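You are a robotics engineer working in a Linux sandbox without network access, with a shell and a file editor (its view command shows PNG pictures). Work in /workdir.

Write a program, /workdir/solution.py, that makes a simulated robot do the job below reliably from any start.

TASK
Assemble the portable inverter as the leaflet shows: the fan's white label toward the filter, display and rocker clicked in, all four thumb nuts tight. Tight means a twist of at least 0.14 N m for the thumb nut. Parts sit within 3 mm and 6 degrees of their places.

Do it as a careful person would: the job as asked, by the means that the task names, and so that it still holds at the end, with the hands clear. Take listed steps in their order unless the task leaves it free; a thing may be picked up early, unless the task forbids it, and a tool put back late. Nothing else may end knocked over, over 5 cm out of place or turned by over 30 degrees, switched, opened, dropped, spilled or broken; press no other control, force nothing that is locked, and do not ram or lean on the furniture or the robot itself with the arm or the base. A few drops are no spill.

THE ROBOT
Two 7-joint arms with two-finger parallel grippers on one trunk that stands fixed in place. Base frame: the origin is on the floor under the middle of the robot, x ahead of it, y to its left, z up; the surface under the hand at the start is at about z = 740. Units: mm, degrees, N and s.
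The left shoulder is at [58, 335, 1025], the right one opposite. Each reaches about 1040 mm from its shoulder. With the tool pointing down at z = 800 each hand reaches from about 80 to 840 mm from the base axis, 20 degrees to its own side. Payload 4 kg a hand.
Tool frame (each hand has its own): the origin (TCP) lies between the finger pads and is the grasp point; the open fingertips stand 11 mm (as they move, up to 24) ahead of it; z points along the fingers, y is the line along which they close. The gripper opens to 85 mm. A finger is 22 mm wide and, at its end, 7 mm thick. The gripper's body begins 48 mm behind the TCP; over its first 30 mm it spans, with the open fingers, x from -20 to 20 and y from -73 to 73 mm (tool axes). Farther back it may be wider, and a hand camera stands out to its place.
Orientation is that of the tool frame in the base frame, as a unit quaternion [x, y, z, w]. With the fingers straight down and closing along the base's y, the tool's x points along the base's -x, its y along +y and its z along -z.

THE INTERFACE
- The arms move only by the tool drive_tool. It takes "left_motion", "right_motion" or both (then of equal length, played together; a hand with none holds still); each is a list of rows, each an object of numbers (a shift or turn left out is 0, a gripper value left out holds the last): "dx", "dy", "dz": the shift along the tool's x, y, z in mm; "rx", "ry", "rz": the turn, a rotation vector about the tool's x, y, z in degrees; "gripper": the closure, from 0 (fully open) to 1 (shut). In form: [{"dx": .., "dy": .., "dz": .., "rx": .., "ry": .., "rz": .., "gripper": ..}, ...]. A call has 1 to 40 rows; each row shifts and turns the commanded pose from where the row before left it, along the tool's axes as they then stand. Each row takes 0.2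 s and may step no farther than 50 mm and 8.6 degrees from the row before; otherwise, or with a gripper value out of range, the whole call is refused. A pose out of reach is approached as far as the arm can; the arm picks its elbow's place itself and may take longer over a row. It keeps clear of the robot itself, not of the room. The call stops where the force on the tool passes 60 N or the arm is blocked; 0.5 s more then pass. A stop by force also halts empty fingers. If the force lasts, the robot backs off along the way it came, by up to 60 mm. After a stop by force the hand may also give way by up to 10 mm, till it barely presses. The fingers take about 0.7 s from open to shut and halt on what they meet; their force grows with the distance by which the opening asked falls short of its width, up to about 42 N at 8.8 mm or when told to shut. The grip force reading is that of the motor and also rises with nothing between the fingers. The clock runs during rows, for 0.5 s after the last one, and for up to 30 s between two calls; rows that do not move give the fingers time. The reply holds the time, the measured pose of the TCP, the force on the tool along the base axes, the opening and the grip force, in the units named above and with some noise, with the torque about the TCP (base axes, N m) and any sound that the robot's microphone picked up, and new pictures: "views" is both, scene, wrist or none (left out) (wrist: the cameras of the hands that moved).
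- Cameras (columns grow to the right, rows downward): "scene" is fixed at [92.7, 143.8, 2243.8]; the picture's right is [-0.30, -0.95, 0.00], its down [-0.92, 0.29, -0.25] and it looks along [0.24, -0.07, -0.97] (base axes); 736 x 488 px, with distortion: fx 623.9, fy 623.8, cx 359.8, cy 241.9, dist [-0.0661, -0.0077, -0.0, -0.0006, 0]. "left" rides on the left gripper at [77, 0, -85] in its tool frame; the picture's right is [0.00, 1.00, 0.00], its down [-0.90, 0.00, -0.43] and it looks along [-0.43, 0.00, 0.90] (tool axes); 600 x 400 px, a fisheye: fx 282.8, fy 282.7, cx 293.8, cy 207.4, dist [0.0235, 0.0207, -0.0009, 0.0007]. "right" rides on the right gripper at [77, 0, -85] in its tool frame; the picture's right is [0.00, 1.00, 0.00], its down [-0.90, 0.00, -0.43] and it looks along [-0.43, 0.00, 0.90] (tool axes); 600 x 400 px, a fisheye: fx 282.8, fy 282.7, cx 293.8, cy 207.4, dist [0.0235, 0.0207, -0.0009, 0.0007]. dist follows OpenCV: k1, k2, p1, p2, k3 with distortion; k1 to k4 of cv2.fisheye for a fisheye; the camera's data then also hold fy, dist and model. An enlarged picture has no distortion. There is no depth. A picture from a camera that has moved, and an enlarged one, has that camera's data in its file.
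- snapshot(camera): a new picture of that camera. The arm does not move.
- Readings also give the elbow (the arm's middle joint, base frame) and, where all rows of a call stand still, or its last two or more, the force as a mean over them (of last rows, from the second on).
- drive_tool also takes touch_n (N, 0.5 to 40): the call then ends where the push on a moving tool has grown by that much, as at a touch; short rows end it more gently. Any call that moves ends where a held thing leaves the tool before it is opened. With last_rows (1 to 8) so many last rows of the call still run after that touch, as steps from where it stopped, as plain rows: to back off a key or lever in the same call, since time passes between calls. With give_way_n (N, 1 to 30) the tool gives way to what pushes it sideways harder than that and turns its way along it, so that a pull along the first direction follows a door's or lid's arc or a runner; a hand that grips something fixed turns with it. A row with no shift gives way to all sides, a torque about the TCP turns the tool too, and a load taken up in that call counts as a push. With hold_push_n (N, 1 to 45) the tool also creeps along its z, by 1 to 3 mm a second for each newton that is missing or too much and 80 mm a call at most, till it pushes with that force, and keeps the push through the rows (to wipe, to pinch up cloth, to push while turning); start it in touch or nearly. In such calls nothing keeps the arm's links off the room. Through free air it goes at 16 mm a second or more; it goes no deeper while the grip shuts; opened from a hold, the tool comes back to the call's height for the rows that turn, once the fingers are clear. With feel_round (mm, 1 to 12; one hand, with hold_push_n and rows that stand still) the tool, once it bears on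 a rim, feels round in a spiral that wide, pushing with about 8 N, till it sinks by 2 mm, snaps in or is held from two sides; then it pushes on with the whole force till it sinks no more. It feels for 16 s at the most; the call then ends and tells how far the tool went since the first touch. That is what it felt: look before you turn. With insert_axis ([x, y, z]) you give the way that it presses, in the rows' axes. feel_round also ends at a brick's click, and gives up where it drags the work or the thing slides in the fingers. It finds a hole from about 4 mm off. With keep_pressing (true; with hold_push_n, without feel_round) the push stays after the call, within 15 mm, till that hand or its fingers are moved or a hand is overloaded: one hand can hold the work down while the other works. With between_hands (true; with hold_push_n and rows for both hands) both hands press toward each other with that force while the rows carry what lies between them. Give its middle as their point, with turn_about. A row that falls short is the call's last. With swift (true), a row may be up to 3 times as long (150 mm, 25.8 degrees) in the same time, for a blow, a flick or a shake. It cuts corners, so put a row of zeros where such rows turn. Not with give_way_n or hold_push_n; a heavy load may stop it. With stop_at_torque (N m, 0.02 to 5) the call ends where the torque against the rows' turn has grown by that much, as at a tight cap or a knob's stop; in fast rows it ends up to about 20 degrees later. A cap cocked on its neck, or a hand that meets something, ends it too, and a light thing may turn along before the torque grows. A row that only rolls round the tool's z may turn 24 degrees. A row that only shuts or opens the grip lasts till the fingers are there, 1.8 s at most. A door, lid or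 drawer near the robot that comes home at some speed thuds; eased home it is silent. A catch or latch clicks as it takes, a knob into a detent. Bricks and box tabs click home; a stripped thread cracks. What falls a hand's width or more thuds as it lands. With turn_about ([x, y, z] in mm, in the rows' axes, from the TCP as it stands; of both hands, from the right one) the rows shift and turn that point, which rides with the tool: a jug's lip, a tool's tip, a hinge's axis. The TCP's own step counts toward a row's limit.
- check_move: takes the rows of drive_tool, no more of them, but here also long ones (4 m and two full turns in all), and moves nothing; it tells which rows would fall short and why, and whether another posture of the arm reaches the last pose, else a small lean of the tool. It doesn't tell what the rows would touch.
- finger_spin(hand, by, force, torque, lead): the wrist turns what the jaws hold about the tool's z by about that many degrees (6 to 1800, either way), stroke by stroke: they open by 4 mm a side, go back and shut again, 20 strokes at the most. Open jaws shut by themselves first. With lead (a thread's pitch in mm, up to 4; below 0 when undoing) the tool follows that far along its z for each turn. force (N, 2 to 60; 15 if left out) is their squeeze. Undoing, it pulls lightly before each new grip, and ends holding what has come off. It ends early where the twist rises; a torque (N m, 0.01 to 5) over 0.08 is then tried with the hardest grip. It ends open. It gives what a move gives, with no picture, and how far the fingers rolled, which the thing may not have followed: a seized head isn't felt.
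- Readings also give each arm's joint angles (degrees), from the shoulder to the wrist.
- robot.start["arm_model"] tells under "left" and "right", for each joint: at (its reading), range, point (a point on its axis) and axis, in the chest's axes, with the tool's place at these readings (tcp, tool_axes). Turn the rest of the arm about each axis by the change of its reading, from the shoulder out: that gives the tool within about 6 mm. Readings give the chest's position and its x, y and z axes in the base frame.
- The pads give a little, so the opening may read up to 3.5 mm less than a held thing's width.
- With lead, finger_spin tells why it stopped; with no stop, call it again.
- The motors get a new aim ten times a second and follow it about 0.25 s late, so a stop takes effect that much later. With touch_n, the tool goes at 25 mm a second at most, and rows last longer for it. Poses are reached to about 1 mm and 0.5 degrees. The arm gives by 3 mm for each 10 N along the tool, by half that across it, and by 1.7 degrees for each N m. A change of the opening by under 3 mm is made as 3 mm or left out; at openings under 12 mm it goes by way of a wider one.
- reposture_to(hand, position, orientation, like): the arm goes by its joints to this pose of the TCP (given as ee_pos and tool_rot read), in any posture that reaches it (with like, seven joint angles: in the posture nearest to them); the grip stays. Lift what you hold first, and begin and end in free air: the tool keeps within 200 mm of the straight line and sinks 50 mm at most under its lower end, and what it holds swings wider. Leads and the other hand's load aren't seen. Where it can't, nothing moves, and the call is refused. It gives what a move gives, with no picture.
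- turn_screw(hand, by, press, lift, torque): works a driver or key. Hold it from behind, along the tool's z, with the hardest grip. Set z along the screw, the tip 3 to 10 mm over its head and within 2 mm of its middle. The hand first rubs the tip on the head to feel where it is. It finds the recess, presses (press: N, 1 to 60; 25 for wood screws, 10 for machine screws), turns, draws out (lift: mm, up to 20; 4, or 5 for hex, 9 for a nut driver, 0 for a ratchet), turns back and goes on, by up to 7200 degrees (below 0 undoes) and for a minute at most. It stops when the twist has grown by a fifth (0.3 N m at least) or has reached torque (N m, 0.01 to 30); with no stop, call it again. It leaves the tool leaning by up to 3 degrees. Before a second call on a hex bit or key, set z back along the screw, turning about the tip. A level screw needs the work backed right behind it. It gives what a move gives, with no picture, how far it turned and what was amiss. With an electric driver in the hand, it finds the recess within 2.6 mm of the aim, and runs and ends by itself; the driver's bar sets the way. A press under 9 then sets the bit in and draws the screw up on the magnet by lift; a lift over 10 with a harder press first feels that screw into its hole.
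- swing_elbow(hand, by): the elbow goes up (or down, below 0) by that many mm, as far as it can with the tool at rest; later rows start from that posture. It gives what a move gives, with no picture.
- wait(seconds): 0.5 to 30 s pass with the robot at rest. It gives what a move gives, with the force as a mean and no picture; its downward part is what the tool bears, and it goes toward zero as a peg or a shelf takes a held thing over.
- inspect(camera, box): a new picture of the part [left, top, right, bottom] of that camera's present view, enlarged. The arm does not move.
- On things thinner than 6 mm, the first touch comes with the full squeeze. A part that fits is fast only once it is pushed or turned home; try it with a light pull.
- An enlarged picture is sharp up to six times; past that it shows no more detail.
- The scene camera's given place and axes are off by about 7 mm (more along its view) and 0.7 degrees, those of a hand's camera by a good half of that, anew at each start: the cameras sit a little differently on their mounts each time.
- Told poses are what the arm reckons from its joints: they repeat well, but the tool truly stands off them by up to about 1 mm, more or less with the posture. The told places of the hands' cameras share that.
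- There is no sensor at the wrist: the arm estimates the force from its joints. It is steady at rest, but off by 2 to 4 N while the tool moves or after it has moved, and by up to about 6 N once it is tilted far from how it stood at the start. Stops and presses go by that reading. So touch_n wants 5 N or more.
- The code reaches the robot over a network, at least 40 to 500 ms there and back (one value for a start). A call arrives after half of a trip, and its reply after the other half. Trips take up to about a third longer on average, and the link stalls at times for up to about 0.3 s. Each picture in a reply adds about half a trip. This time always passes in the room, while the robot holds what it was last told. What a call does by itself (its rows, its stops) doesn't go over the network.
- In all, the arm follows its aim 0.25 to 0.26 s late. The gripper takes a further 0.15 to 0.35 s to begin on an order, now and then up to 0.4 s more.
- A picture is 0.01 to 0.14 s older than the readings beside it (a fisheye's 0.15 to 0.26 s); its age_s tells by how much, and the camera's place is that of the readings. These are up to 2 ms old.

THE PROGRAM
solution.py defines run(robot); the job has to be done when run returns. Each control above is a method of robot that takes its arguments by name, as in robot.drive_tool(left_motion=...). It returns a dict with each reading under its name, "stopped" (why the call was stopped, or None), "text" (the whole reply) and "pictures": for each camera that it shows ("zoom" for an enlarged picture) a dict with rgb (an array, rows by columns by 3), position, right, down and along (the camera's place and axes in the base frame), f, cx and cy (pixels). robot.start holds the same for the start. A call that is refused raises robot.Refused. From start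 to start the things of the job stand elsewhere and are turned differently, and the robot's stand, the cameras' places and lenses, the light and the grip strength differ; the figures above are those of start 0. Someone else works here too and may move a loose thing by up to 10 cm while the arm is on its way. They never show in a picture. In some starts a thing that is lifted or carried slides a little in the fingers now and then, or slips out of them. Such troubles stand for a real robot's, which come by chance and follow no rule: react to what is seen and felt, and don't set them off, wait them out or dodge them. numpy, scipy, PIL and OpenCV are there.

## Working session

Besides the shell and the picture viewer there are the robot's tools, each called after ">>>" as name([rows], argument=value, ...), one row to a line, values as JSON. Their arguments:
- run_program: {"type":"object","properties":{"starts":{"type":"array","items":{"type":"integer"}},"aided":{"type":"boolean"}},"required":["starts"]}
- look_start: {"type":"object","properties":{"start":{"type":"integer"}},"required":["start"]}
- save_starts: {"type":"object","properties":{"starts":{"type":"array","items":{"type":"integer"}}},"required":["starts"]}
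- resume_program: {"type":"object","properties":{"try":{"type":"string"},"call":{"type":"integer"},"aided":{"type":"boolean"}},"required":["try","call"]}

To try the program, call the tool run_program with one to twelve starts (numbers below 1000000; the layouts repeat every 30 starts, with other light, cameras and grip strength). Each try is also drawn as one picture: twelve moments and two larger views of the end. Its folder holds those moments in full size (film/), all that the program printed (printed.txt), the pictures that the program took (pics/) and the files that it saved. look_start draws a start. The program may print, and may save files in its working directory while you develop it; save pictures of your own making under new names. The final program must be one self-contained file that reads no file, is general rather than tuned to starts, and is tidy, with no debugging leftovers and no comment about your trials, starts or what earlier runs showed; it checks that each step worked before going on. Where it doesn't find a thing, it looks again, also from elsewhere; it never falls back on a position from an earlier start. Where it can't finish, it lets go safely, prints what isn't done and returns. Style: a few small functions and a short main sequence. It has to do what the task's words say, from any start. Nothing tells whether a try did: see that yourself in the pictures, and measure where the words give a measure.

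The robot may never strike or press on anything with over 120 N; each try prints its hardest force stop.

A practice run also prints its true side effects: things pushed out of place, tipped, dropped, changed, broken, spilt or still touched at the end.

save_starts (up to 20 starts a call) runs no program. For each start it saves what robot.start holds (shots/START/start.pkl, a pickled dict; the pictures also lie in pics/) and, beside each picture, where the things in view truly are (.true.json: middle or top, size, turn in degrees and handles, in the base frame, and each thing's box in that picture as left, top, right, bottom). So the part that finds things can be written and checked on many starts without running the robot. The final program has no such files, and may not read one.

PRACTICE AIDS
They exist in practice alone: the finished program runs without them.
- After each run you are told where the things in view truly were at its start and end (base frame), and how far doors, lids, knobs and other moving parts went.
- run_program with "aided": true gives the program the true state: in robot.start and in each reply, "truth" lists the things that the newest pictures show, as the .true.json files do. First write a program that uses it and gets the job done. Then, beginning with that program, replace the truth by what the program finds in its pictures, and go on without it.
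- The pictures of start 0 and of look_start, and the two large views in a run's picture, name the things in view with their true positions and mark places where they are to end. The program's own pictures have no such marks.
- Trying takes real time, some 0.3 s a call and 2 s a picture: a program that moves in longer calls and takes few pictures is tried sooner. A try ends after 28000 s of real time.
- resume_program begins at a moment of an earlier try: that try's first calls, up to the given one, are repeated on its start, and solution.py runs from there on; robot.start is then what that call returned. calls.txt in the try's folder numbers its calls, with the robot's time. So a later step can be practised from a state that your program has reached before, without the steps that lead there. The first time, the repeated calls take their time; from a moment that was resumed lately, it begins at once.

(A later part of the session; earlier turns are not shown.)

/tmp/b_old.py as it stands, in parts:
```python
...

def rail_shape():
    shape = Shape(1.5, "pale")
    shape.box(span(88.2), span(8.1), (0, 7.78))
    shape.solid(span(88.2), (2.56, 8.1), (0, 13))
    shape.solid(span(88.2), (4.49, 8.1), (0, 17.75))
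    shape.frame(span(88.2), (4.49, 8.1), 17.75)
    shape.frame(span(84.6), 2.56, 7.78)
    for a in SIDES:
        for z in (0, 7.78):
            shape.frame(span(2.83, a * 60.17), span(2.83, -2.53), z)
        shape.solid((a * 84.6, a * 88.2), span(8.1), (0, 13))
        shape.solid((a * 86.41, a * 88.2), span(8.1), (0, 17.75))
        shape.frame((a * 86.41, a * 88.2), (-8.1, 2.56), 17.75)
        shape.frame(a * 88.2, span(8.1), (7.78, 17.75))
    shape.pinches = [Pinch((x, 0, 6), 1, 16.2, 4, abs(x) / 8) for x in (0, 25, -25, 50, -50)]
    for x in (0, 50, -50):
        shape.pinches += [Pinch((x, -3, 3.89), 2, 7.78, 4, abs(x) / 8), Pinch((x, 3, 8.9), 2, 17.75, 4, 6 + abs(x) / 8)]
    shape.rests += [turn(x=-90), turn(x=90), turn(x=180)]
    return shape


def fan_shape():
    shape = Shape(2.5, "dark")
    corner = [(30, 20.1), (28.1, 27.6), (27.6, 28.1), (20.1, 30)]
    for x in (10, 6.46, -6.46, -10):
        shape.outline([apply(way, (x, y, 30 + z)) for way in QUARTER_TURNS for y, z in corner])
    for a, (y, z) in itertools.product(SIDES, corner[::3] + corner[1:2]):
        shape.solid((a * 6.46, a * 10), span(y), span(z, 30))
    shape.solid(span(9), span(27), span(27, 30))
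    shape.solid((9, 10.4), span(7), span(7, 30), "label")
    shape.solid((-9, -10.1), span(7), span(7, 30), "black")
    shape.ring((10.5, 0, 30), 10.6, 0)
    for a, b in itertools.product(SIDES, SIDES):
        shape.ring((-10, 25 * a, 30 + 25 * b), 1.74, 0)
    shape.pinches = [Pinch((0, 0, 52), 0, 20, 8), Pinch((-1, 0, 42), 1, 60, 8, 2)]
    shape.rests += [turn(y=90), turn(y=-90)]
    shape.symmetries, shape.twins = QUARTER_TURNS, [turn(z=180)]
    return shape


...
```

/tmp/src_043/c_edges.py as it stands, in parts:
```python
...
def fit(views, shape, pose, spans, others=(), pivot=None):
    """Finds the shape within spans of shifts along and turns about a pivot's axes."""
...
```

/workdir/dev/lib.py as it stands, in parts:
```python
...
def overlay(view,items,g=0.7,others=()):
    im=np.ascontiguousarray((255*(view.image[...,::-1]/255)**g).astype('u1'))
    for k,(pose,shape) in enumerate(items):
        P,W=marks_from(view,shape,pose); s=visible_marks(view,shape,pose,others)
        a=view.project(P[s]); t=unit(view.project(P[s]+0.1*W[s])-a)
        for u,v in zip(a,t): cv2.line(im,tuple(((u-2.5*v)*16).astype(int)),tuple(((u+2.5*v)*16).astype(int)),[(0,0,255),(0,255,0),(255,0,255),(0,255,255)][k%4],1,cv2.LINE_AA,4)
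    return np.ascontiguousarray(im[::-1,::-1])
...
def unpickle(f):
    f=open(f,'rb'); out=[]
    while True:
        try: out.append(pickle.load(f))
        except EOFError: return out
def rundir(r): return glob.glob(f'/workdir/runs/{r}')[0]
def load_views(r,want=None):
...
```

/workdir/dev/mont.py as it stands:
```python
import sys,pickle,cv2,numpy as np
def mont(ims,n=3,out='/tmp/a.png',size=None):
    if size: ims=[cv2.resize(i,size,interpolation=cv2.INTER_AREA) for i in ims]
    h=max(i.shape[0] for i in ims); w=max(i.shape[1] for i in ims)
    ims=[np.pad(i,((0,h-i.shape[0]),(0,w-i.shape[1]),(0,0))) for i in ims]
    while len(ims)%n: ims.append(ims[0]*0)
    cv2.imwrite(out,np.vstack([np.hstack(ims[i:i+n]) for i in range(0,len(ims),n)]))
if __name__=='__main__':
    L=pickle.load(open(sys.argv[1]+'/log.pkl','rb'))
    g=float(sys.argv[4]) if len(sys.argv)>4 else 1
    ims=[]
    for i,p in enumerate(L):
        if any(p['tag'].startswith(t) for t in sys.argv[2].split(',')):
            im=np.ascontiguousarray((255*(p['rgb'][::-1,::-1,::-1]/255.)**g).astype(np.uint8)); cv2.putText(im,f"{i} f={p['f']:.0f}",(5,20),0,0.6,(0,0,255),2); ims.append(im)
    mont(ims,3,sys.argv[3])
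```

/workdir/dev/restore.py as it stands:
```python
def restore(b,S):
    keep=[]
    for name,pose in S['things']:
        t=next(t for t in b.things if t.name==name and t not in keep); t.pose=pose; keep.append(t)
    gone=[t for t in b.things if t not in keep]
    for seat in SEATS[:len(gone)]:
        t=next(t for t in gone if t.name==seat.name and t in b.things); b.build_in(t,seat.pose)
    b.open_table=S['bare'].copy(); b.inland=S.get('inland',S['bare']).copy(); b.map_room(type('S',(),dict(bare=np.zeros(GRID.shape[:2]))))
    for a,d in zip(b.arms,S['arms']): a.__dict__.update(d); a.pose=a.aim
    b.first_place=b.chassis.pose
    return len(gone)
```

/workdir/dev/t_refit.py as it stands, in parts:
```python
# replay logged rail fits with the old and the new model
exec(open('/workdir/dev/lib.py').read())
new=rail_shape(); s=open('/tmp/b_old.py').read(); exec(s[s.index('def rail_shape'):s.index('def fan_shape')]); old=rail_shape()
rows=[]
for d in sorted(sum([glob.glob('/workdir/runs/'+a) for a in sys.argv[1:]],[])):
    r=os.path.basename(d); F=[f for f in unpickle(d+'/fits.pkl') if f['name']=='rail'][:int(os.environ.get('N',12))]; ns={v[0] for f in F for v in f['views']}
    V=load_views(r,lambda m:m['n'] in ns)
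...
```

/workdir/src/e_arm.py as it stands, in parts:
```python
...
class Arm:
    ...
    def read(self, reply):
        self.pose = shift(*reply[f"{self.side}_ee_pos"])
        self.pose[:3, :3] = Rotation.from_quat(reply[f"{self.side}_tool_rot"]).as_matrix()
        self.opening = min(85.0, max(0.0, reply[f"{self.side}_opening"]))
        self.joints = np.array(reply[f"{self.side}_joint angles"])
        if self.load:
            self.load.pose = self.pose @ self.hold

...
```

```bash
cd /workdir && export OMP_NUM_THREADS=1 OPENBLAS_NUM_THREADS=1 && cat > /tmp/v.py <<'E'
exec(open('/workdir/dev/lib.py').read())
new=rail_shape(); s=open('/tmp/b_old.py').read(); exec(s[s.index('def rail_shape'):s.index('def fan_shape')]); old=rail_shape()
ims=[]
for r,ns in (('046_start390',(177,181,185,195)),('046_start396',(194,198)),('046_start416',(145,)),('047_start402',(130,))):
    d=rundir(r); F={f['views'][0][0]:f for f in unpickle(d+'/fits.pkl') if f['name']=='rail'}; V=load_views(r,lambda m:m['n'] in ns)
    for n in ns:
        f=F[n]; v=V[n]; v.pose=f['views'][0][1]
        a,b=(fit([v],sh,f['pose'],f['spans'],(),f['pivot']) for sh in (old,new)); im=overlay(v,[(a.pose,old),(b.pose,new)]); cv2.putText(im,f'{r[-3:]} {n}',(5,25),0,0.9,(0,255,255),2); ims.append(im)
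mont(ims,4,size=(480,480))
E
python /tmp/v.py
```

```text
(no output)
```

View /tmp/a.png

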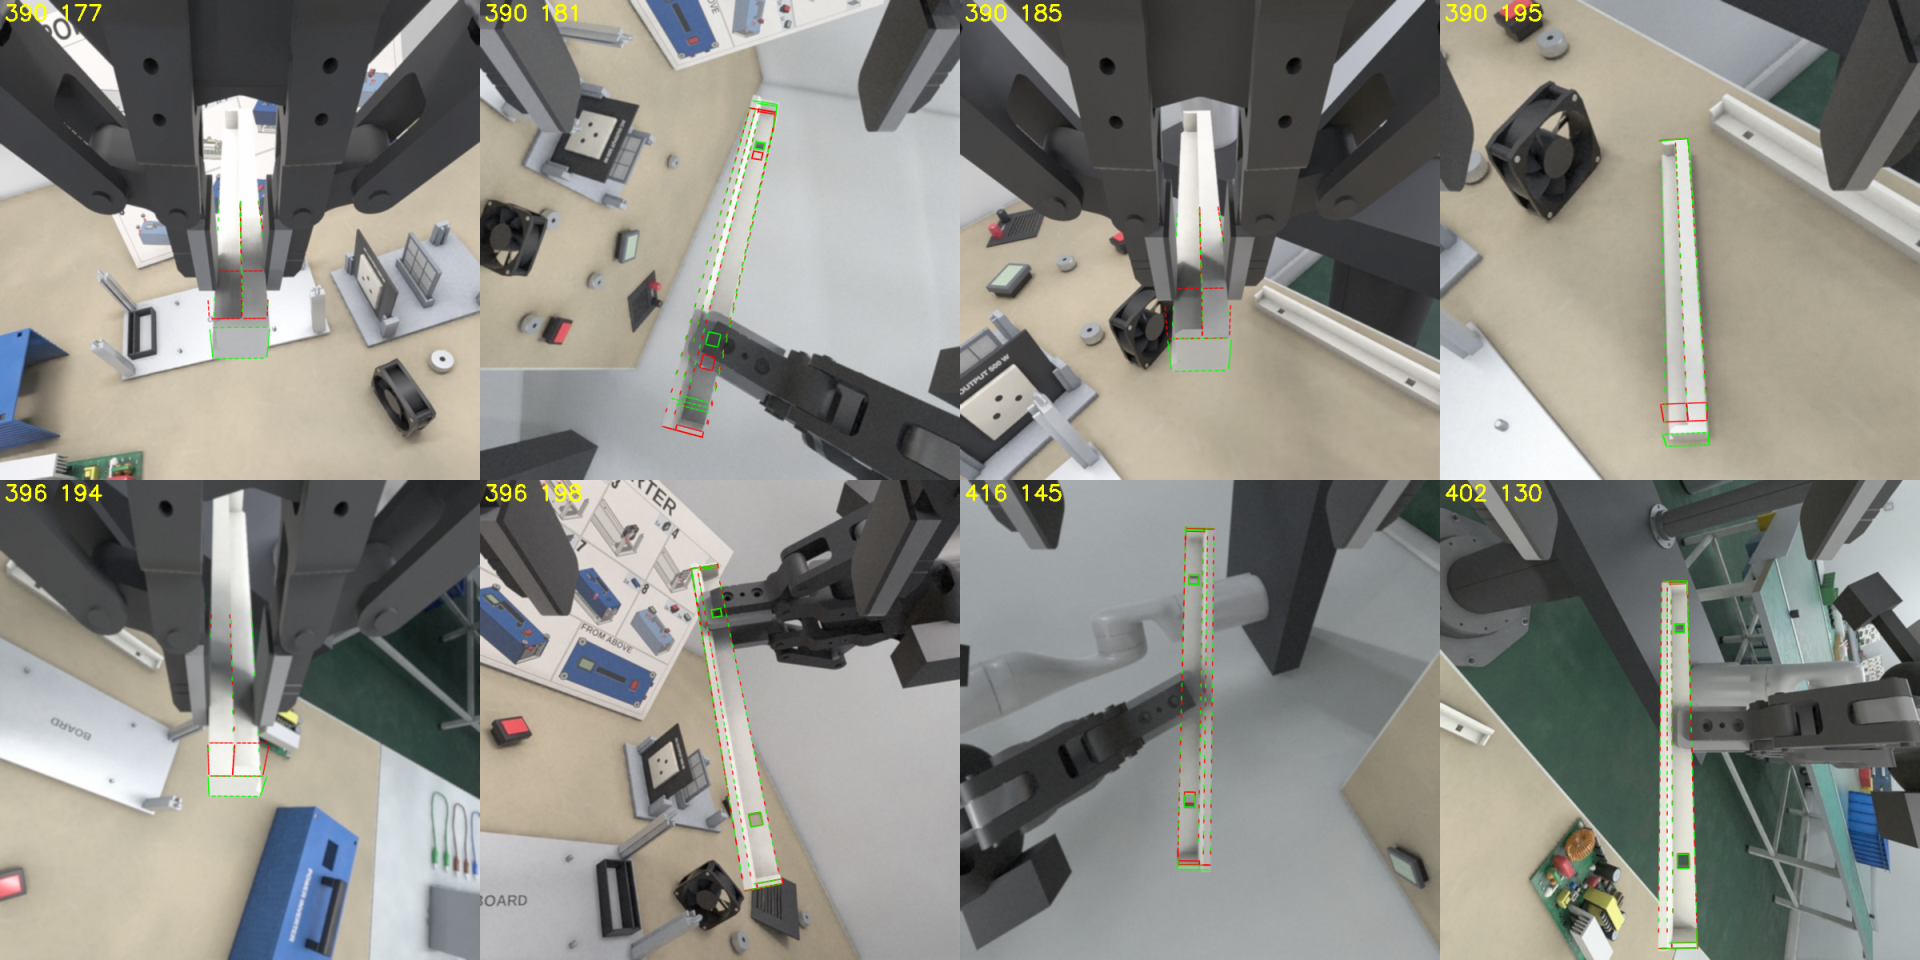

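```bash
cd /workdir && wc -l src/* && cat build.sh && cat src/i_job.py
```

```text
   191 src/a_geometry.py
   266 src/b_models.py
   237 src/c_edges.py
   254 src/d_find.py
   165 src/e_arm.py
   392 src/f_bench.py
   212 src/g_plan.py
   255 src/h_steps.py
   269 src/i_job.py
  2241 total
#!/bin/sh
# ./build.sh dev|final
cd /workdir
if [ "$1" = final ]; then cat src/*.py | grep -v '#DEV' > solution.py; else cat src/*.py dev/hook.py $2 > solution.py; fi
python -m py_compile solution.py && wc -l solution.py
# ---------------------------------------------------------------- the job

@dataclass
class Seat:
    name: str
    pose: np.ndarray  # in the chassis
    entry: float  # how far above its seat the part first meets something
    short: float = 0.0  # how far above its seat the part is let go
    clicks: bool = False
    most_tilt: float = MOST_TILT  # of the hand
    most_cost: float = math.inf  # of the grip

    def goals(self, chassis, shape):
        return [shift(z=self.short) @ chassis.pose @ self.pose @ symmetry for symmetry in shape.symmetries]

    @property
    def limits(self):
        headroom = max(APPROACH, CLEAR_Z - self.pose[2, 3])
        return {"headroom": headroom, "most_tilt": self.most_tilt, "most_cost": self.most_cost}


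COVER_TOP = 84.0
CLEAR_Z = 107.0  # parts pass over the studs at this height in the chassis
UPRIGHT = {"most_tilt": 6, "most_cost": 0}
UPRIGHT_REACH = 710.0
SEATS = [Seat("rail", shift(-8.03, 39.15, FLOOR_Z), 14),
         Seat("rail", shift(-8.03, -39.15, FLOOR_Z) @ turn(z=180), 14),
         Seat("fan", shift(96.33, 0, FLOOR_Z), 14, most_tilt=20),
         Seat("filter", shift(112.4, 0, FLOOR_Z), 14, short=8.5, most_cost=9),
         Seat("board", shift(-8.03, 0, 13.5), 11),
         Seat("outlet", shift(-STUD_X, 0, FLOOR_Z), 77),
         Seat("louvre", shift(STUD_X, 0, FLOOR_Z), 77),
         Seat("cover", shift(0, 0, COVER_TOP - 77.44), 77),
         Seat("display", shift(-80.25, 0, COVER_TOP - 11.1), 12, clicks=True, **UPRIGHT),
         Seat("rocker", shift(80.2, 0, COVER_TOP - 11.1), 12, clicks=True, **UPRIGHT),
         *(Seat("nut", shift(a * STUD_X, b * STUD_Y, COVER_TOP), 9, short=4.5, **UPRIGHT)
           for a, b in ((1, 1), (-1, -1), (1, -1), (-1, 1)))]


def stud_reach(bench, pose):
    """How far the worst stud is from its nearer shoulder."""
    studs = apply(pose, [seat.pose[:3, 3] for seat in SEATS if seat.name == "nut"])
    return max(min(math.dist(stud[:2], arm.shoulder[:2]) for arm in bench.arms) for stud in studs)


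def draw_near(bench):
    """Slides the chassis nearer if an upright hand can't reach all studs, once there is room."""
    if stud_reach(bench, bench.chassis.pose) > UPRIGHT_REACH and not any(arm.load for arm in bench.arms):
        slide_chassis(bench, lambda goal: max(stud_reach(bench, goal) - UPRIGHT_REACH + 6, -9))


def clear_round(bench, cover, place):
    """Moves aside the small parts that would be hard to get at with the cover in place."""
    for thing in (thing for thing in bench.things if thing.shape.radius < SMALL):
        if thing.pose is not None and gap(thing.pose, thing.shape, [(place, cover.shape)], 90) < 90:
            lying, cover.pose = cover.pose, place
            later = easiest(takes_of(bench, thing))
            cover.pose = lying
            take = easiest(takes_of(bench, thing))
            if take and (not later or later.cost > take.cost + 5):
                pick_up(bench, thing, take)
                set_aside(bench, take.arm)


def side_view(bench, arm, point, radius):
    """The parked hand's view, matched to where the working hand sees the chassis; [] if unclear."""
    view, chassis = bench.other(arm).view(point, radius), bench.chassis
    view.block(*arm.bodies()[0])
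    found = fit([view], chassis.shape, chassis.pose, flat(6, 1), bench.pairs(chassis))
    view.pose = chassis.pose @ inverse(found.pose) @ view.pose
    return [view] if found.support > 0.4 else []


def find_place(bench, arm, seat, place):
    """Carries the part over the chassis and measures where its place is."""
    chassis = bench.chassis
    aside = -170 * np.sign(chassis.pose[0, 1]) * (seat.name == "cover")  # the cover would hide the chassis
    bench.travel(arm, chassis.pose @ shift(y=aside) @ place @ inverse(arm.hold))
    bench.refit(chassis, [arm.view(chassis.centre, 150)], flat(10, 4))
    if seat.name == "nut":  # the cover has some play round the studs
        view = arm.view(apply(chassis.pose @ place, (0, 0, 4)), 20)
        stud = fit([view], stud_shape(), chassis.pose @ place, flat(2, 0), bench.pairs(chassis))
        if stud.support > 0.45:
            return inverse(chassis.pose) @ stud.pose
    return place


def hold_suits(bench, arm, seat, place):
    """Whether the part, which may have slid in the fingers, can be set in as it sits there."""
    slide, swing = apart(arm.hold, inverse(arm.grip.pose))
    if slide < 3 and swing < 4:
        return True
    goal = shift(z=seat.short) @ bench.chassis.pose @ place
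    return seat.most_cost > 0 and bool(holds_at(bench, arm.load, [goal], [(arm, grip_in(arm))], **seat.limits))


def line_up(bench, arm, seat, place):
    """Brings the held part to just over its place in the chassis, by sight; tells whether the hold suits."""
    thing, chassis = arm.load, bench.chassis
    for low in (False, True, True, True):
        view = arm.view(thing.centre, thing.shape.radius + 30)
        in_sight = visible_marks(view, chassis.shape, chassis.pose, bench.pairs(chassis)).sum()
        if low and in_sight > 60 and seat.name not in ("cover", "nut"):
            with contextlib.suppress(Trouble):
                bench.refit(chassis, [view], flat(1.5, 0))
        measure_load(bench, arm, [view, *side_view(bench, arm, (thing.centre + chassis.centre) / 2, 130)])
        if not hold_suits(bench, arm, seat, place):
            return False
        over = shift(z=seat.entry + 4) @ chassis.pose @ place
        off = np.abs(apply(over, thing.shape.corners) - apply(thing.pose, thing.shape.corners)).max()
        if not low:
            arm.move_to(shift(z=CLEAR_Z - place[2, 3]) @ chassis.pose @ place @ inverse(arm.hold), 12)
        arm.feel_to(over @ inverse(arm.hold), 5)
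        if off < 1:
            break
    return True


def work_in(bench, arm, seat, goal):
    """Feels round with a part that has caught, and pushes one that sticks; tells whether it went in straight."""
    thing, low_enough = arm.load, goal[2, 3] + (7.5 if seat.clicks else 2.2)
    if arm.pose[2, 3] < low_enough:
        return True
    for force, feeling in ((16, {}), (12, {"feel_round": 3}), (22, {})):
        entered = arm.pose[2, 3] < goal[2, 3] + seat.entry - seat.short - 2
        if arm.pose[2, 3] > low_enough and (entered or feeling):
            arm.push_down(force, **feeling)
    hold = arm.hold
    with contextlib.suppress(Trouble):
        view = arm.view(thing.centre, thing.shape.radius + 30)
        measure_load(bench, arm, [view, *side_view(bench, arm, thing.centre, 110)])
    if arm.pose[2, 3] > low_enough or arccos(thing.pose[2, :3] @ (goal @ hold)[2, :3]) > 7:
        return False
    arm.hold, thing.pose = hold, arm.pose @ hold
    return True


def lower(bench, arm, seat, place):
    """Lowers the held part into its place; tells whether it went in."""
    goal = shift(z=seat.short) @ bench.chassis.pose @ place @ inverse(arm.hold)
    entered = max(0.0, seat.entry - seat.short - 6)
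    for height, step in ((entered, 1.5), (min(entered, 10), 4), (-1, 1.5)):
        if arm.feel_to(shift(z=height) @ goal, step, touch=10):
            break
    went_in = work_in(bench, arm, seat, goal)
    if went_in and seat.clicks:
        arm.push_down(45)
    return went_in


def press(bench, arm, thing, seat, place):
    """Presses a part home from above, with the fingertips on its rim; returns the arm that did it."""
    seated = bench.chassis.pose @ place
    above = shift(z=APPROACH) @ seated
    holds = holds_at(bench, thing, [above], headroom=0, most_tilt=20, most_cost=6)
    if not holds:
        raise Trouble(f"no hand gets onto the {thing.name}")
    hold = min(holds.values(), key=lambda hold: 5 * hold.cost + sum(apart(above @ hold.grip.pose, hold.arm.pose)) / 40)
    opening, tool = max(0, round(hold.grip.width - 6.5)), above @ hold.grip.pose
    if hold.arm is not arm or apart(tool, arm.pose)[1] > 25:
        arm = hold.arm
        bench.park(bench.other(arm))
        bench.travel(arm, tool)
    arm.move_to(tool, 10)
    arm.open_to(opening)
    clearance = gap(tool, finger_shape(opening), [(thing.pose, thing.shape)])
    arm.move_to(shift(z=2 - clearance) @ tool, 3)
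    for force in (10, 45 if seat.clicks else 30):
        arm.push_down(force)
    if seat.clicks and not bench.clicks:
        arm.feel_to(shift(z=-5) @ arm.aim, 1, touch=10)
    thing.pose = shift(z=max(0, gap(arm.pose, finger_shape(opening), [(seated, thing.shape)]))) @ seated
    arm.move_to(tool, 6)
    return arm


def screw_down(arm, height):
    """Spins the held nut down from a height till the twist stops the hand twice running."""
    nut, arm.load, stops, rolled = arm.load, None, 0, 0
    for _ in range(7):
        reply = arm.call("finger_spin", hand=arm.side, by=1800, lead=PITCH, torque=TWIST)
        stops = stops + 1 if "torque asked" in (reply["stopped"] or "") else 0
        rolled += reply["fingers rolled"]
        if stops >= 2 and reply["fingers rolled"] < 20:
            nut.pose = shift(z=-min(height, PITCH * rolled / 360)) @ nut.pose
            return
    raise Trouble("the nut does not get tight")


def seat_error(bench, arm, thing, place):
    """Looks at a part that was let go; tells how far it is off its place sideways and upward."""
    seated = bench.chassis.pose @ place
    felt_home = thing.pose[2, 3] < seated[2, 3] + 1.2  # touch judges the last millimetres better than sight
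    arm.open_to(60)
    views = [arm.view(thing.centre, thing.shape.radius + 20), *side_view(bench, arm, thing.centre, 110)]
    bench.refit(thing, views, (3, 3, 3, 3, 3, 3), (4, 4, 12, 8, 8, 4), (10, 10, 12, 20, 20, 8))
    off = apply(thing.pose, thing.shape.corners) - apply(seated, thing.shape.corners)
    errors = np.array([np.linalg.norm(off.mean(0)[:2]), (off[:, 2].max() + off[:, 2].mean()) / 2])
    return errors - 2.2 * felt_home


def settle(bench, arm, seat, place):
    """Lets go of the part and presses it while it stands proud; tells whether it sits as it should."""
    thing = arm.load
    if seat.name == "nut":
        screw_down(arm, seat.short)
    let_go(arm)
    for presses in range(3):
        aside, proud = seat_error(bench, arm, thing, place)
        if aside < 2.5 and proud < 1.8 and (bench.clicks or not seat.clicks):
            return True
        if aside > 3 or proud > seat.entry - 2 or seat.name == "nut" or presses == 2:
            return False
        arm = press(bench, arm, thing, seat, place)


def mount(bench, seat):
    chassis = bench.chassis
    draw_near(bench)
    thing = min(bench.named(seat.name), key=lambda it: -1 if bench.holder(it) else math.inf if it.pose is None
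                else apart(it.pose, chassis.pose @ seat.pose)[0])
    if seat.name == "cover" and not bench.holder(thing):
        clear_round(bench, thing, chassis.pose @ seat.pose)
    for _ in range(4):
        give = fetch(bench, thing, seat.goals(chassis, thing.shape), **seat.limits)
        arm = give.arm
        bench.clicks.clear()
        place = find_place(bench, arm, seat, inverse(chassis.pose) @ shift(z=-seat.short) @ give.pose)
        if not line_up(bench, arm, seat, place):
            set_aside(bench, arm)
        elif (lower(bench, arm, seat, place) or not comes_free(bench, arm)) and settle(bench, arm, seat, place):
            bench.build_in(thing, seat.pose)
            return
    raise Trouble(f"the {seat.name} does not sit in its place")


def stand_clear(bench):
    """Takes the hands up and away from whatever they were at; a loose load stays in its hand."""
    for arm in sorted(bench.arms, key=lambda arm: bool(arm.load)):
        with contextlib.suppress(Trouble, arm.robot.Refused):
            stuck = arm.load is bench.chassis or arm.load and not comes_free(bench, arm)
            if stuck or not arm.load and gap(*arm.bodies()[0], bench.pairs()) < 15:
                let_go(arm)
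            bench.park(arm)


def persist(bench, step, tries=8):
    """Does a step; when it goes wrong, looks at everything anew and tries again."""
    for attempt in range(tries):
        try:
            if attempt or bench.first_place is None:
                bench.survey()
            step()
            return True
        except (Trouble, bench.arms[0].robot.Refused) as trouble:
            print(f"Trouble: {trouble}")
            stand_clear(bench)
    return False


def run(robot):
    bench, seats = Bench(robot), list(SEATS)
    while seats and persist(bench, lambda: mount(bench, seats[0])):
        seats.pop(0)
    for arm in bench.arms:
        if arm.load:
            persist(bench, lambda: arm.load and set_aside(bench, arm), tries=2)
    stand_clear(bench)
    print("Not done: " + ", ".join(seat.name for seat in seats) if seats else "The inverter is assembled.")
```

```bash
cd /workdir && cat src/g_plan.py
```

```text
# ---------------------------------------------------------------- choosing grips

PLAY = 9  # the fingers come and go this much wider than the thing
THIN = 8  # rims under this can be pinched at a slant
SMALL = 35  # things under this radius may be taken off the pads' middle
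APPROACH, LIFT = 28, 35
MOST_TILT = 62


@dataclass(eq=False)
class Grip:
    pose: np.ndarray  # of the tool, in the thing's frame
    width: float
    cost: float


@dataclass
class Hold:
    """A grip by an arm on a thing at a pose; where the hand leans, the thing swings into line as it is lifted."""
    arm: Arm
    grip: Grip
    pose: np.ndarray
    lean: float
    cost: float = math.inf

    def tool(self):
        """The tool's pose in the thing's frame."""
        rising_tip = shift(0, -np.sign(self.lean) * self.grip.width / 2, 18)
        return self.grip.pose @ moved(np.eye(4), rising_tip, (0, 0, 0, self.lean, 0, 0))

    @property
    def width(self):
        return self.grip.width + 12 * math.tan(math.radians(abs(self.lean))) * (self.grip.width < THIN)


@functools.cache
def grips_of(shape):
    """All grips on the shape's pinches, from every side where the hand clears the shape."""
    grips, small = {}, shape.radius < SMALL
    for pinch, quarter, side in itertools.product(shape.pinches, range(0, 360, 90), SIDES):
        closing, axes = side * np.eye(3)[pinch.axis], shift(*pinch.point)
        along = turn(*closing * quarter)[:3, (pinch.axis + 1) % 3]
        axes[:3, :3] = np.stack([np.cross(closing, along), closing, along], 1)
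        for slant, aside in itertools.product(range(-45, 46, 15), (0, 7, -7) if small else (0,)):
            cos, _, sin, _ = turn(y=slant)[0]
            depth = (pinch.depth + aside * sin - 11 * abs(sin)) / cos
            pose = axes @ turn(y=slant) @ shift(aside, 0, depth - tip_z(pinch.width))
            cost = pinch.cost + abs(aside) + abs(slant) / 5 * (pinch.width < THIN)
            if (depth > -1 or not small) and not rubs(shape, pose, pinch.width):
                for same in (symmetry @ pose for symmetry in shape.symmetries):
                    grips[tuple(np.round(same + 1e-4, 2).flat)] = Grip(same, pinch.width, cost)
    return list(grips.values())


def grip_in(arm):
    """The grip that a hand now has on its load."""
    return Grip(inverse(arm.hold), arm.grip.width, arm.grip.cost)


def open_hand(width):
    return hand_shape(min(85, round(width + PLAY)))


def rubs(shape, tool, width):
    """Whether the open hand meets the very shape that it is to grip."""
    return gap(tool, open_hand(width), [(np.eye(4), shape)]) < 0.5


def crowding(bench, thing, hold):
    """A cost for the neighbours of an open hand; inf where it doesn't fit or has no way there."""
    arm, tool, hand, obstacles = hold.arm, hold.pose @ hold.tool, open_hand(hold.width), bench.pairs(thing) + bench.room
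    if gap(tool, hand, [(np.eye(4), bench.table)]) < 0.3:
        return math.inf
    clearance, before = gap(tool, hand, obstacles, 8), tool @ shift(z=-APPROACH)
    way_down = [(0, obstacles), (40, obstacles), *((z, [(hold.pose, thing.shape)]) for z in (7, 14, 24, 40))]
    if clearance < 0.3 or any(gap(shift(z=z) @ before, hand, others, 1) < 0.3 for z, others in way_down):
        return math.inf
    above = [bench.drawn_in(arm, shift(z=z) @ before) for z in (110, 170)]
    tall = [(bench.other(arm).parking, hand_shape(85)), *bench.room]
    if arm.strain(tool, before, above[0]) == math.inf or min(gap(pose, hand_shape(85), tall) for pose in above) < 10:
        return math.inf
    misses = sum(apart(missed, tool)[0] < 15 and abs(missed[:, 1] @ tool[:, 1]) > 0.9 for missed in bench.missed)
    across = max(0, -arm.sign * apply(tool, (0, 0, -WRIST_TO_TCP))[1] - 50)
    return (8 - clearance) / 2 + 8 * misses + across / 60


def holds_at(bench, thing, poses, among=None, headroom=50, most_tilt=MOST_TILT, most_cost=math.inf, leans=(0,)):
    """For each arm and grip, the cheapest hold on the thing at any of these poses."""
    holds = {}
    for arm, grip in itertools.product(bench.arms, grips_of(thing.shape)) if among is None else among:
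        options = [Hold(arm, grip, pose, lean) for pose in poses for lean in leans
                   if grip.cost <= most_cost and (abs(lean) <= 8 or grip.width < THIN)
                   and arccos(-pose[2, :3] @ grip.pose[:3, :3] @ turn(x=lean)[:3, 2]) <= most_tilt]
        for hold in options:
            tool = hold.pose @ hold.tool
            strain = arm.strain(tool, shift(z=headroom) @ tool)
            hold.cost = grip.cost / 2 + strain + (arccos(-tool[2, 2]) / 15) ** 1.5 + abs(hold.lean)
        for hold in sorted((hold for hold in options if hold.cost < math.inf), key=lambda hold: hold.cost):
            hold.cost += crowding(bench, thing, hold)
            if hold.cost < math.inf and not (hold.lean and rubs(thing.shape, hold.tool, hold.width)):
                holds[arm, grip] = hold
                break
    return holds


def takes_of(bench, thing):
    """The holds on a thing where it lies; the hand may lean to get there, on a thin rim even far."""
    return holds_at(bench, thing, [thing.pose], headroom=LIFT, leans=(-4, 4, *range(-56, 57, 8)))


def best_carry(takes, gives):
    """The cheapest (cost, take, give) with one arm and grip, or None."""
    def carry(take, give):
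        first, last = (take.arm.posture(hold.pose @ hold.tool) for hold in (take, give))
        travel = np.abs(last - first).max() / 120 + np.abs(first - take.arm.joints).max() / 300
        return take.cost + give.cost + travel, take, give

    return min((carry(takes[key], gives[key]) for key in takes if key in gives), key=lambda way: way[0], default=None)


def easiest(holds):
    return min(holds.values(), key=lambda hold: hold.cost, default=None)


def cheapest(holds, count):
    """The best few holds of each arm."""
    ranked = sorted(holds, key=lambda key: holds[key].cost)
    return {key: holds[key] for side in ("right", "left")
            for key in [key for key in ranked if key[0].side == side][:count]}


def free_spots(bench, thing, rest):
    """Poses for the thing on the open table, the roomy ones between the arms first."""
    open_table = bench.open_table & ~footprint(bench.pairs(thing))
    room = ndimage.distance_transform_edt(open_table) * CELL
    merit = 4 * np.minimum(room, max(70, thing.shape.radius)) - np.linalg.norm(GRID - MIDDLE, axis=2)
    for _ in range(8):
        place = GRID[np.unravel_index(merit.argmax(), merit.shape)]
        merit[np.linalg.norm(GRID - place, axis=2) < 60] = -np.inf
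        poses = [thing.shape.lying(rest, *place, yaw) for yaw in range(0, 360, 30)]
        yield [pose for pose in poses if open_table[footprint([(pose, thing.shape)], 15)].all()]


def best_relay(bench, thing, takes, gives):
    """A carry to a spot on the table from where another carry reaches the goal, or None."""
    rest, gives = thing.shape.rests[0], cheapest(gives, 8)
    from_above = {key: take for key, take in takes.items() if arccos(-rest[2] @ take.grip.pose[:, 2]) <= MOST_TILT}
    takes = cheapest(from_above, 16)
    for poses in free_spots(bench, thing, rest):
        relays = []
        for pose in poses:
            second = best_carry(holds_at(bench, thing, [pose], gives), gives)
            first = second and best_carry(takes, holds_at(bench, thing, [pose], takes))
            if first:
                relays.append((first[0] + second[0], *first[1:]))
        if relays:
            return min(relays, key=lambda way: way[0])
    return None


def best_tipping(bench, thing, takes):
    """A carry that brings the thing to just over the table a quarter turn nearer to upright, or None."""
    for rest in (rest for rest in thing.shape.rests if rest[2, 2] > thing.pose[2, 2] + 0.5):
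        for poses in free_spots(bench, thing, rest):
            facing_an_arm = [shift(z=9) @ pose for pose in poses if abs(pose[0, 2]) < 0.3]
            if carry := best_carry(takes, holds_at(bench, thing, facing_an_arm, takes)):
                return carry
    return None


def meeting_pose(bench, thing, take, give):
    """The pose of the thing in the air at which both arms reach their grips best, or None."""
    def tools(pose):
        return [(hold.arm, pose @ hold.grip.pose) for hold in (take, give)]

    def cost(pose):
        if sum(arm.sign * apply(tool, (0, 0, -WRIST_TO_TCP))[1] for arm, tool in tools(pose)) < 260:
            return math.inf
        return sum(2 * arm.strain(tool, tool @ shift(z=-90)) + 3 * (1 + tool[2, 2]) ** 2 for arm, tool in tools(pose))

    turns = Rotation.random(500, 0).as_rotvec(degrees=True)
    poses = [shift(x, y, 1010) @ turn(*spin) @ shift(*-thing.shape.middle)
             for x, y in ((430, 0), (520, 0), (480, 70)) for spin in turns]
    for pose in itertools.takewhile(lambda pose: cost(pose) < 12, sorted(poses, key=cost)):
        waiting = [(arm, tool @ shift(z=-130)) for arm, tool in tools(pose)]
        if all(arm.posture(tool) is not None and gap(tool, hand_shape(85), bench.room) > 15 for arm, tool in waiting):
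            return pose
    return None


def passing_gap(take, give):
    """The least clearance between two hands on one thing, as either comes or goes."""
    return min(gap(one.grip.pose @ shift(z=-back), hand, [(other.grip.pose, hand_shape(other.grip.width))], 12)
               for one, other in ((take, give), (give, take))
               for back, hand in ((0, hand_shape(one.grip.width)), (90, hand_shape(85)), (130, hand_shape(85)),
                                  *((z, open_hand(one.grip.width)) for z in (0, 20, 50))))


def best_handover(bench, thing, takes, gives):
    """The cheapest (take, give, meeting pose) with two hands that are not face to face, or None."""
    pairs = [(take, give) for take in takes.values() for give in cheapest(gives, 12).values()
             if take.arm is not give.arm and arccos(take.grip.pose[:, 2] @ give.grip.pose[:, 2]) < 140]
    clear = (pair for pair in sorted(pairs, key=lambda pair: pair[0].cost + pair[1].cost) if passing_gap(*pair) > 4)
    ranked = sorted(itertools.islice(clear, 60), key=lambda pair: pair[0].cost + pair[1].cost - passing_gap(*pair) / 3)
    for take, give in ranked[:20]:
        pose = meeting_pose(bench, thing, take, give)
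        if pose is not None:
            return take, give, pose
    return None
```

```bash
cd /workdir && cat src/h_steps.py
```

```text
# ---------------------------------------------------------------- handling things

PITCH = 0.8
TWIST = 0.25  # N m, well over the 0.14 that count as tight


def close_on(thing, hold):
    arm, grip = hold.arm, hold.grip
    arm.open_to(grip.width - 10)
    if not max(1, grip.width - 4) < arm.opening < hold.width + 2:
        raise Trouble(f"the fingers did not close on the {thing.name}")
    drawn_out = 11 * (1 - math.cos(math.radians(hold.lean)))  # as it swings into line
    arm.load, arm.grip, arm.hold = thing, grip, shift(z=drawn_out) @ inverse(grip.pose)


def let_go(arm):
    """Opens a little and backs off."""
    arm.load = None
    arm.open_to(arm.opening + PLAY)
    arm.move_to(arm.pose @ shift(z=-APPROACH), 10)


def look_at(bench, arm, thing, spans, close=False):
    """Measures a thing before it is gripped; from close by it is enough that its colours are still there."""
    planned, others = thing.pose, bench.pairs(thing)
    view = arm.view(thing.centre, thing.shape.radius + (12 if close else 25))
    try:
        if visible_marks(view, thing.shape, planned, others).sum() > 25:
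            bench.refit(thing, [view], *spans(3 if close else 8))
    except Trouble:
        if not close or likeness([view], thing.shape, planned, others) < 0.65:
            raise
    if apart(planned, thing.pose)[1] > 10:
        thing.doubted = False
        raise Misjudged(f"the {thing.name} lies another way than it seemed")


def reach_for(bench, thing, hold, spans):
    """Closes in on a thing that the hand is facing, looking at it on the way, and grips it."""
    arm, tool = hold.arm, hold.tool
    look_at(bench, arm, thing, spans)
    arm.open_to(hold.width + PLAY)
    arm.move_to(thing.pose @ tool @ shift(z=-APPROACH), 18)
    look_at(bench, arm, thing, spans, close=True)
    arm.move_to(thing.pose @ tool @ shift(z=3 - APPROACH))
    arm.feel_to(thing.pose @ tool, 4)
    if apart(arm.pose, thing.pose @ tool)[0] > 1.5:
        raise Trouble(f"something is in the way of the {thing.name}")
    close_on(thing, hold)


def take_hold(bench, thing, take):
    tool = thing.pose @ take.tool
    bench.park(bench.other(take.arm))
    bench.missed.append(tool)
    bench.travel(take.arm, tool @ shift(z=-APPROACH))
    thing.doubted = True
    reach_for(bench, thing, take, lambda mm: [bench.spans(thing, thing.pose, mm)])
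    thing.doubted = False
    bench.missed.pop()


def unscrew(arm):
    """Spins a nut off its stud, and ends holding it."""
    nut, arm.load = arm.load, None
    for _ in range(6):
        arm.call("finger_spin", hand=arm.side, by=-1800, lead=-PITCH, torque=2 * TWIST)
        if arm.opening < arm.grip.width + 2:
            arm.load, nut.pose = nut, arm.pose @ arm.hold
            return
    raise Trouble("the nut does not come off")


def comes_free(bench, arm):
    """Lifts a load that touches the chassis off it; if the chassis comes along, it is set down again."""
    def steadiness():
        view = bench.other(arm).view(chassis.centre, 150)
        view.block(*arm.bodies()[0])
        return fit([view], chassis.shape, chassis.pose, flat(6, 2), bench.pairs(chassis)).support

    chassis, caught = bench.chassis, arm.pose
    if bench.gap_to_chassis(arm.load) > 2:
        return True
    before = steadiness()
    arm.move_to(shift(z=25) @ caught, 4)
    if steadiness() > 0.75 * before - 0.03:
        return True
    arm.feel_to(caught)
    return False


def pick_up(bench, thing, take):
    arm = take.arm
    take_hold(bench, thing, take)
    lifted = shift(z=LIFT) @ arm.aim
    if thing.name == "nut" and bench.gap_to_chassis(thing) < -2.5:
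        unscrew(arm)
    if not comes_free(bench, arm):
        if apply(thing.pose, thing.shape.corners)[:, 2].min() < TABLE_Z + 3:  # its rim lies under the chassis
            arm.feel_to(shift(*20 * unit((thing.centre - bench.chassis.centre)[:2])) @ arm.aim, touch=15)
        let_go(arm)
        raise Trouble(f"the {thing.name} sticks in the chassis")
    arm.move_to(lifted, 7)


def measure_load(bench, arm, views):
    """Finds how the thing sits in the fingers now; it slides and swings mostly along the pads."""
    pads, rock = arm.pose @ shift(z=tip_z(arm.opening) - 5), 2 * (arm.grip.width > THIN)
    bench.refit(arm.load, views, (8, 0.7, 8, rock, 14, rock), (20, 1, 20, 15, 40, 15), pivot=pads)
    arm.hold = inverse(arm.pose) @ arm.load.pose


def put_down(bench, arm, pose):
    """Lowers the load until it touches, and lets go."""
    thing = arm.load
    pose = shift(z=TABLE_Z - apply(pose, thing.shape.corners)[:, 2].min()) @ pose
    bench.travel(arm, pose @ inverse(arm.hold))
    view = arm.view(thing.centre, thing.shape.radius + 15)
    with contextlib.suppress(Trouble):
        measure_load(bench, arm, [view])
        pose = min((pose @ way for way in (np.eye(4), *thing.shape.twins)), key=lambda way: apart(way, thing.pose)[1])
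        arm.move_to(shift(z=25) @ pose @ inverse(arm.hold), 15)
    arm.feel_to(shift(z=-0.5) @ pose @ inverse(arm.hold))
    if not arm.load or thing.pose[2, 3] > pose[2, 3] + thing.shape.radius:
        raise Trouble(f"the {thing.name} did not get to the table")
    let_go(arm)
    thing.pose = pose


def relocate(bench, thing, take, give):
    pick_up(bench, thing, take)
    put_down(bench, give.arm, give.pose)


def hand_over(bench, thing, take, give, meeting):
    giver, taker = take.arm, give.arm
    pick_up(bench, thing, take)
    bench.travel(giver, meeting @ inverse(giver.hold))
    measure_load(bench, giver, [giver.view(thing.centre, thing.shape.radius + 15)])
    between_hands = gap(thing.pose @ give.grip.pose, open_hand(give.width), giver.bodies()[:1])
    if between_hands < 1 or apart(thing.pose, meeting)[1] > 30:
        set_aside(bench, giver)
        return
    bench.travel(taker, thing.pose @ give.grip.pose @ shift(z=-130))
    taker.move_to(thing.pose @ give.grip.pose @ shift(z=-90), 15)
    reach_for(bench, thing, give, lambda mm: [free(mm, 0), free(mm, 1.5 * mm)])
    let_go(giver)
    giver.move_to(giver.aim @ shift(z=-60))
    bench.park(giver)


def set_aside(bench, arm):
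    """Puts the load on a free spot of the table, lying in any way that the hand allows."""
    thing, grip = arm.load, grip_in(arm)
    bench.park(bench.other(arm))
    for rest in (*thing.shape.rests, turn(*rotation_of(thing.pose))):
        for poses in free_spots(bench, thing, rest):
            just_over = [shift(z=4) @ pose for pose in poses]
            for hold in holds_at(bench, thing, just_over, [(arm, grip)], most_tilt=80).values():
                put_down(bench, arm, hold.pose)
                return
    raise Trouble(f"there is no place to put the {thing.name} down")


def slide_chassis(bench, cost):
    """Slides the chassis a little, if there is a free place with a cost under 0."""
    chassis = bench.chassis
    goals = [shift(*turn(z=way)[:3, 0] * mm) @ bench.first_place @ turn(z=yaw)
             for way, mm, yaw in itertools.product(range(0, 360, 20), (20, 30, 38), range(-16, 17, 4))]
    takes = holds_at(bench, chassis, [chassis.pose], headroom=APPROACH, most_tilt=20)
    for goal in sorted(goals, key=lambda goal: cost(goal) + sum(apart(goal, chassis.pose)) / 10):
        if cost(goal) < 0 and gap(goal, chassis.shape, bench.pairs(chassis) + bench.room) > 15:
            ways = {grip: apart(chassis.pose @ grip.pose, goal @ grip.pose)[0] for grip in grips_of(chassis.shape)}
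            leading = [(arm, grip) for arm, grip in takes if ways[grip] > 0.7 * max(ways.values())]
            if carry := best_carry(takes, holds_at(bench, chassis, [goal], leading, headroom=APPROACH)):
                arm = carry[1].arm
                take_hold(bench, chassis, carry[1])
                arm.feel_to(goal @ arm.grip.pose, 2, touch=20)
                let_go(arm)
                bench.refit(chassis, [arm.view(chassis.centre, 150)], flat(10, 6))
                return


def make_room(bench, thing):
    """Moves aside what lies nearest to a thing that no hand gets at: a loose part, or else the chassis."""
    def clearance(pose, shape):
        return gap(thing.pose, thing.shape, [(pose, shape)], 90)

    gaps = {other: clearance(other.pose, other.shape) for other in bench.things
            if other is not thing and other.pose is not None}
    for other in sorted(gaps, key=gaps.get):
        if gaps[other] < 30 and other.name not in ("chassis", "stand") and (take := easiest(takes_of(bench, other))):
            pick_up(bench, other, take)
            set_aside(bench, take.arm)
            return
    if thing.last is not None and 0 < gaps[bench.chassis] < 70:
        slide_chassis(bench, lambda goal: gaps[bench.chassis] + 15 - clearance(goal, bench.chassis.shape))
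    thing.doubted = True
    raise Trouble(f"no hand gets at the {thing.name}")


def next_move(bench, thing, takes, gives):
    """What brings the thing nearer to a hold that suits, by way of the table or from hand to hand; or None."""
    if carry := best_relay(bench, thing, takes, gives):
        return lambda: relocate(bench, thing, *carry[1:])
    spots = (holds_at(bench, thing, poses) for poses in free_spots(bench, thing, thing.shape.rests[0]))
    for holds in itertools.chain([gives], itertools.islice(spots, 2)) if thing.shape.radius > SMALL else []:
        if handover := best_handover(bench, thing, takes, holds):
            return lambda: hand_over(bench, thing, *handover)
    if carry := best_tipping(bench, thing, takes):
        return lambda: relocate(bench, thing, *carry[1:])
    return None


def move_first(bench, thing, takes, gives):
    """What brings the thing, lying as it does, to a spot where there is a next move; or None."""
    lying = thing.pose
    for poses in itertools.islice(free_spots(bench, thing, turn(*rotation_of(lying))), 5):
        for pose in poses[:1] if thing.shape.round and abs(lying[2, 2]) > 0.9 else poses:
            thing.pose = pose
            carry = best_carry(takes, holds_at(bench, thing, [pose], takes))
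            onward = carry and next_move(bench, thing, takes_of(bench, thing), gives)
            thing.pose = lying
            if onward:
                return lambda: relocate(bench, thing, *carry[1:])
    return None


def fetch(bench, thing, goals, **limits):
    """Gets the thing into a hand that can bring it to one of the goals; returns that hold."""
    for _ in range(9):
        if arm := bench.holder(thing):
            for give in holds_at(bench, thing, goals, [(arm, grip_in(arm))], **limits).values():
                return give
            set_aside(bench, arm)
        if thing.pose is None:
            raise Trouble(f"the {thing.name} is not in sight")
        takes, gives = takes_of(bench, thing), holds_at(bench, thing, goals, **limits)
        if not gives:
            raise Trouble(f"no hand gets at the {thing.name}'s place")
        if not takes:
            make_room(bench, thing)
            continue
        carry = best_carry(takes, gives)
        with contextlib.suppress(Misjudged):
            if carry and carry[1].cost < easiest(takes).cost + 12:
                pick_up(bench, thing, carry[1])
                return carry[2]
            if move := next_move(bench, thing, takes, gives) or move_first(bench, thing, takes, gives):
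                move()
            else:
                pick_up(bench, thing, easiest(takes))
    raise Trouble(f"the {thing.name} can't be taken the right way round")
```

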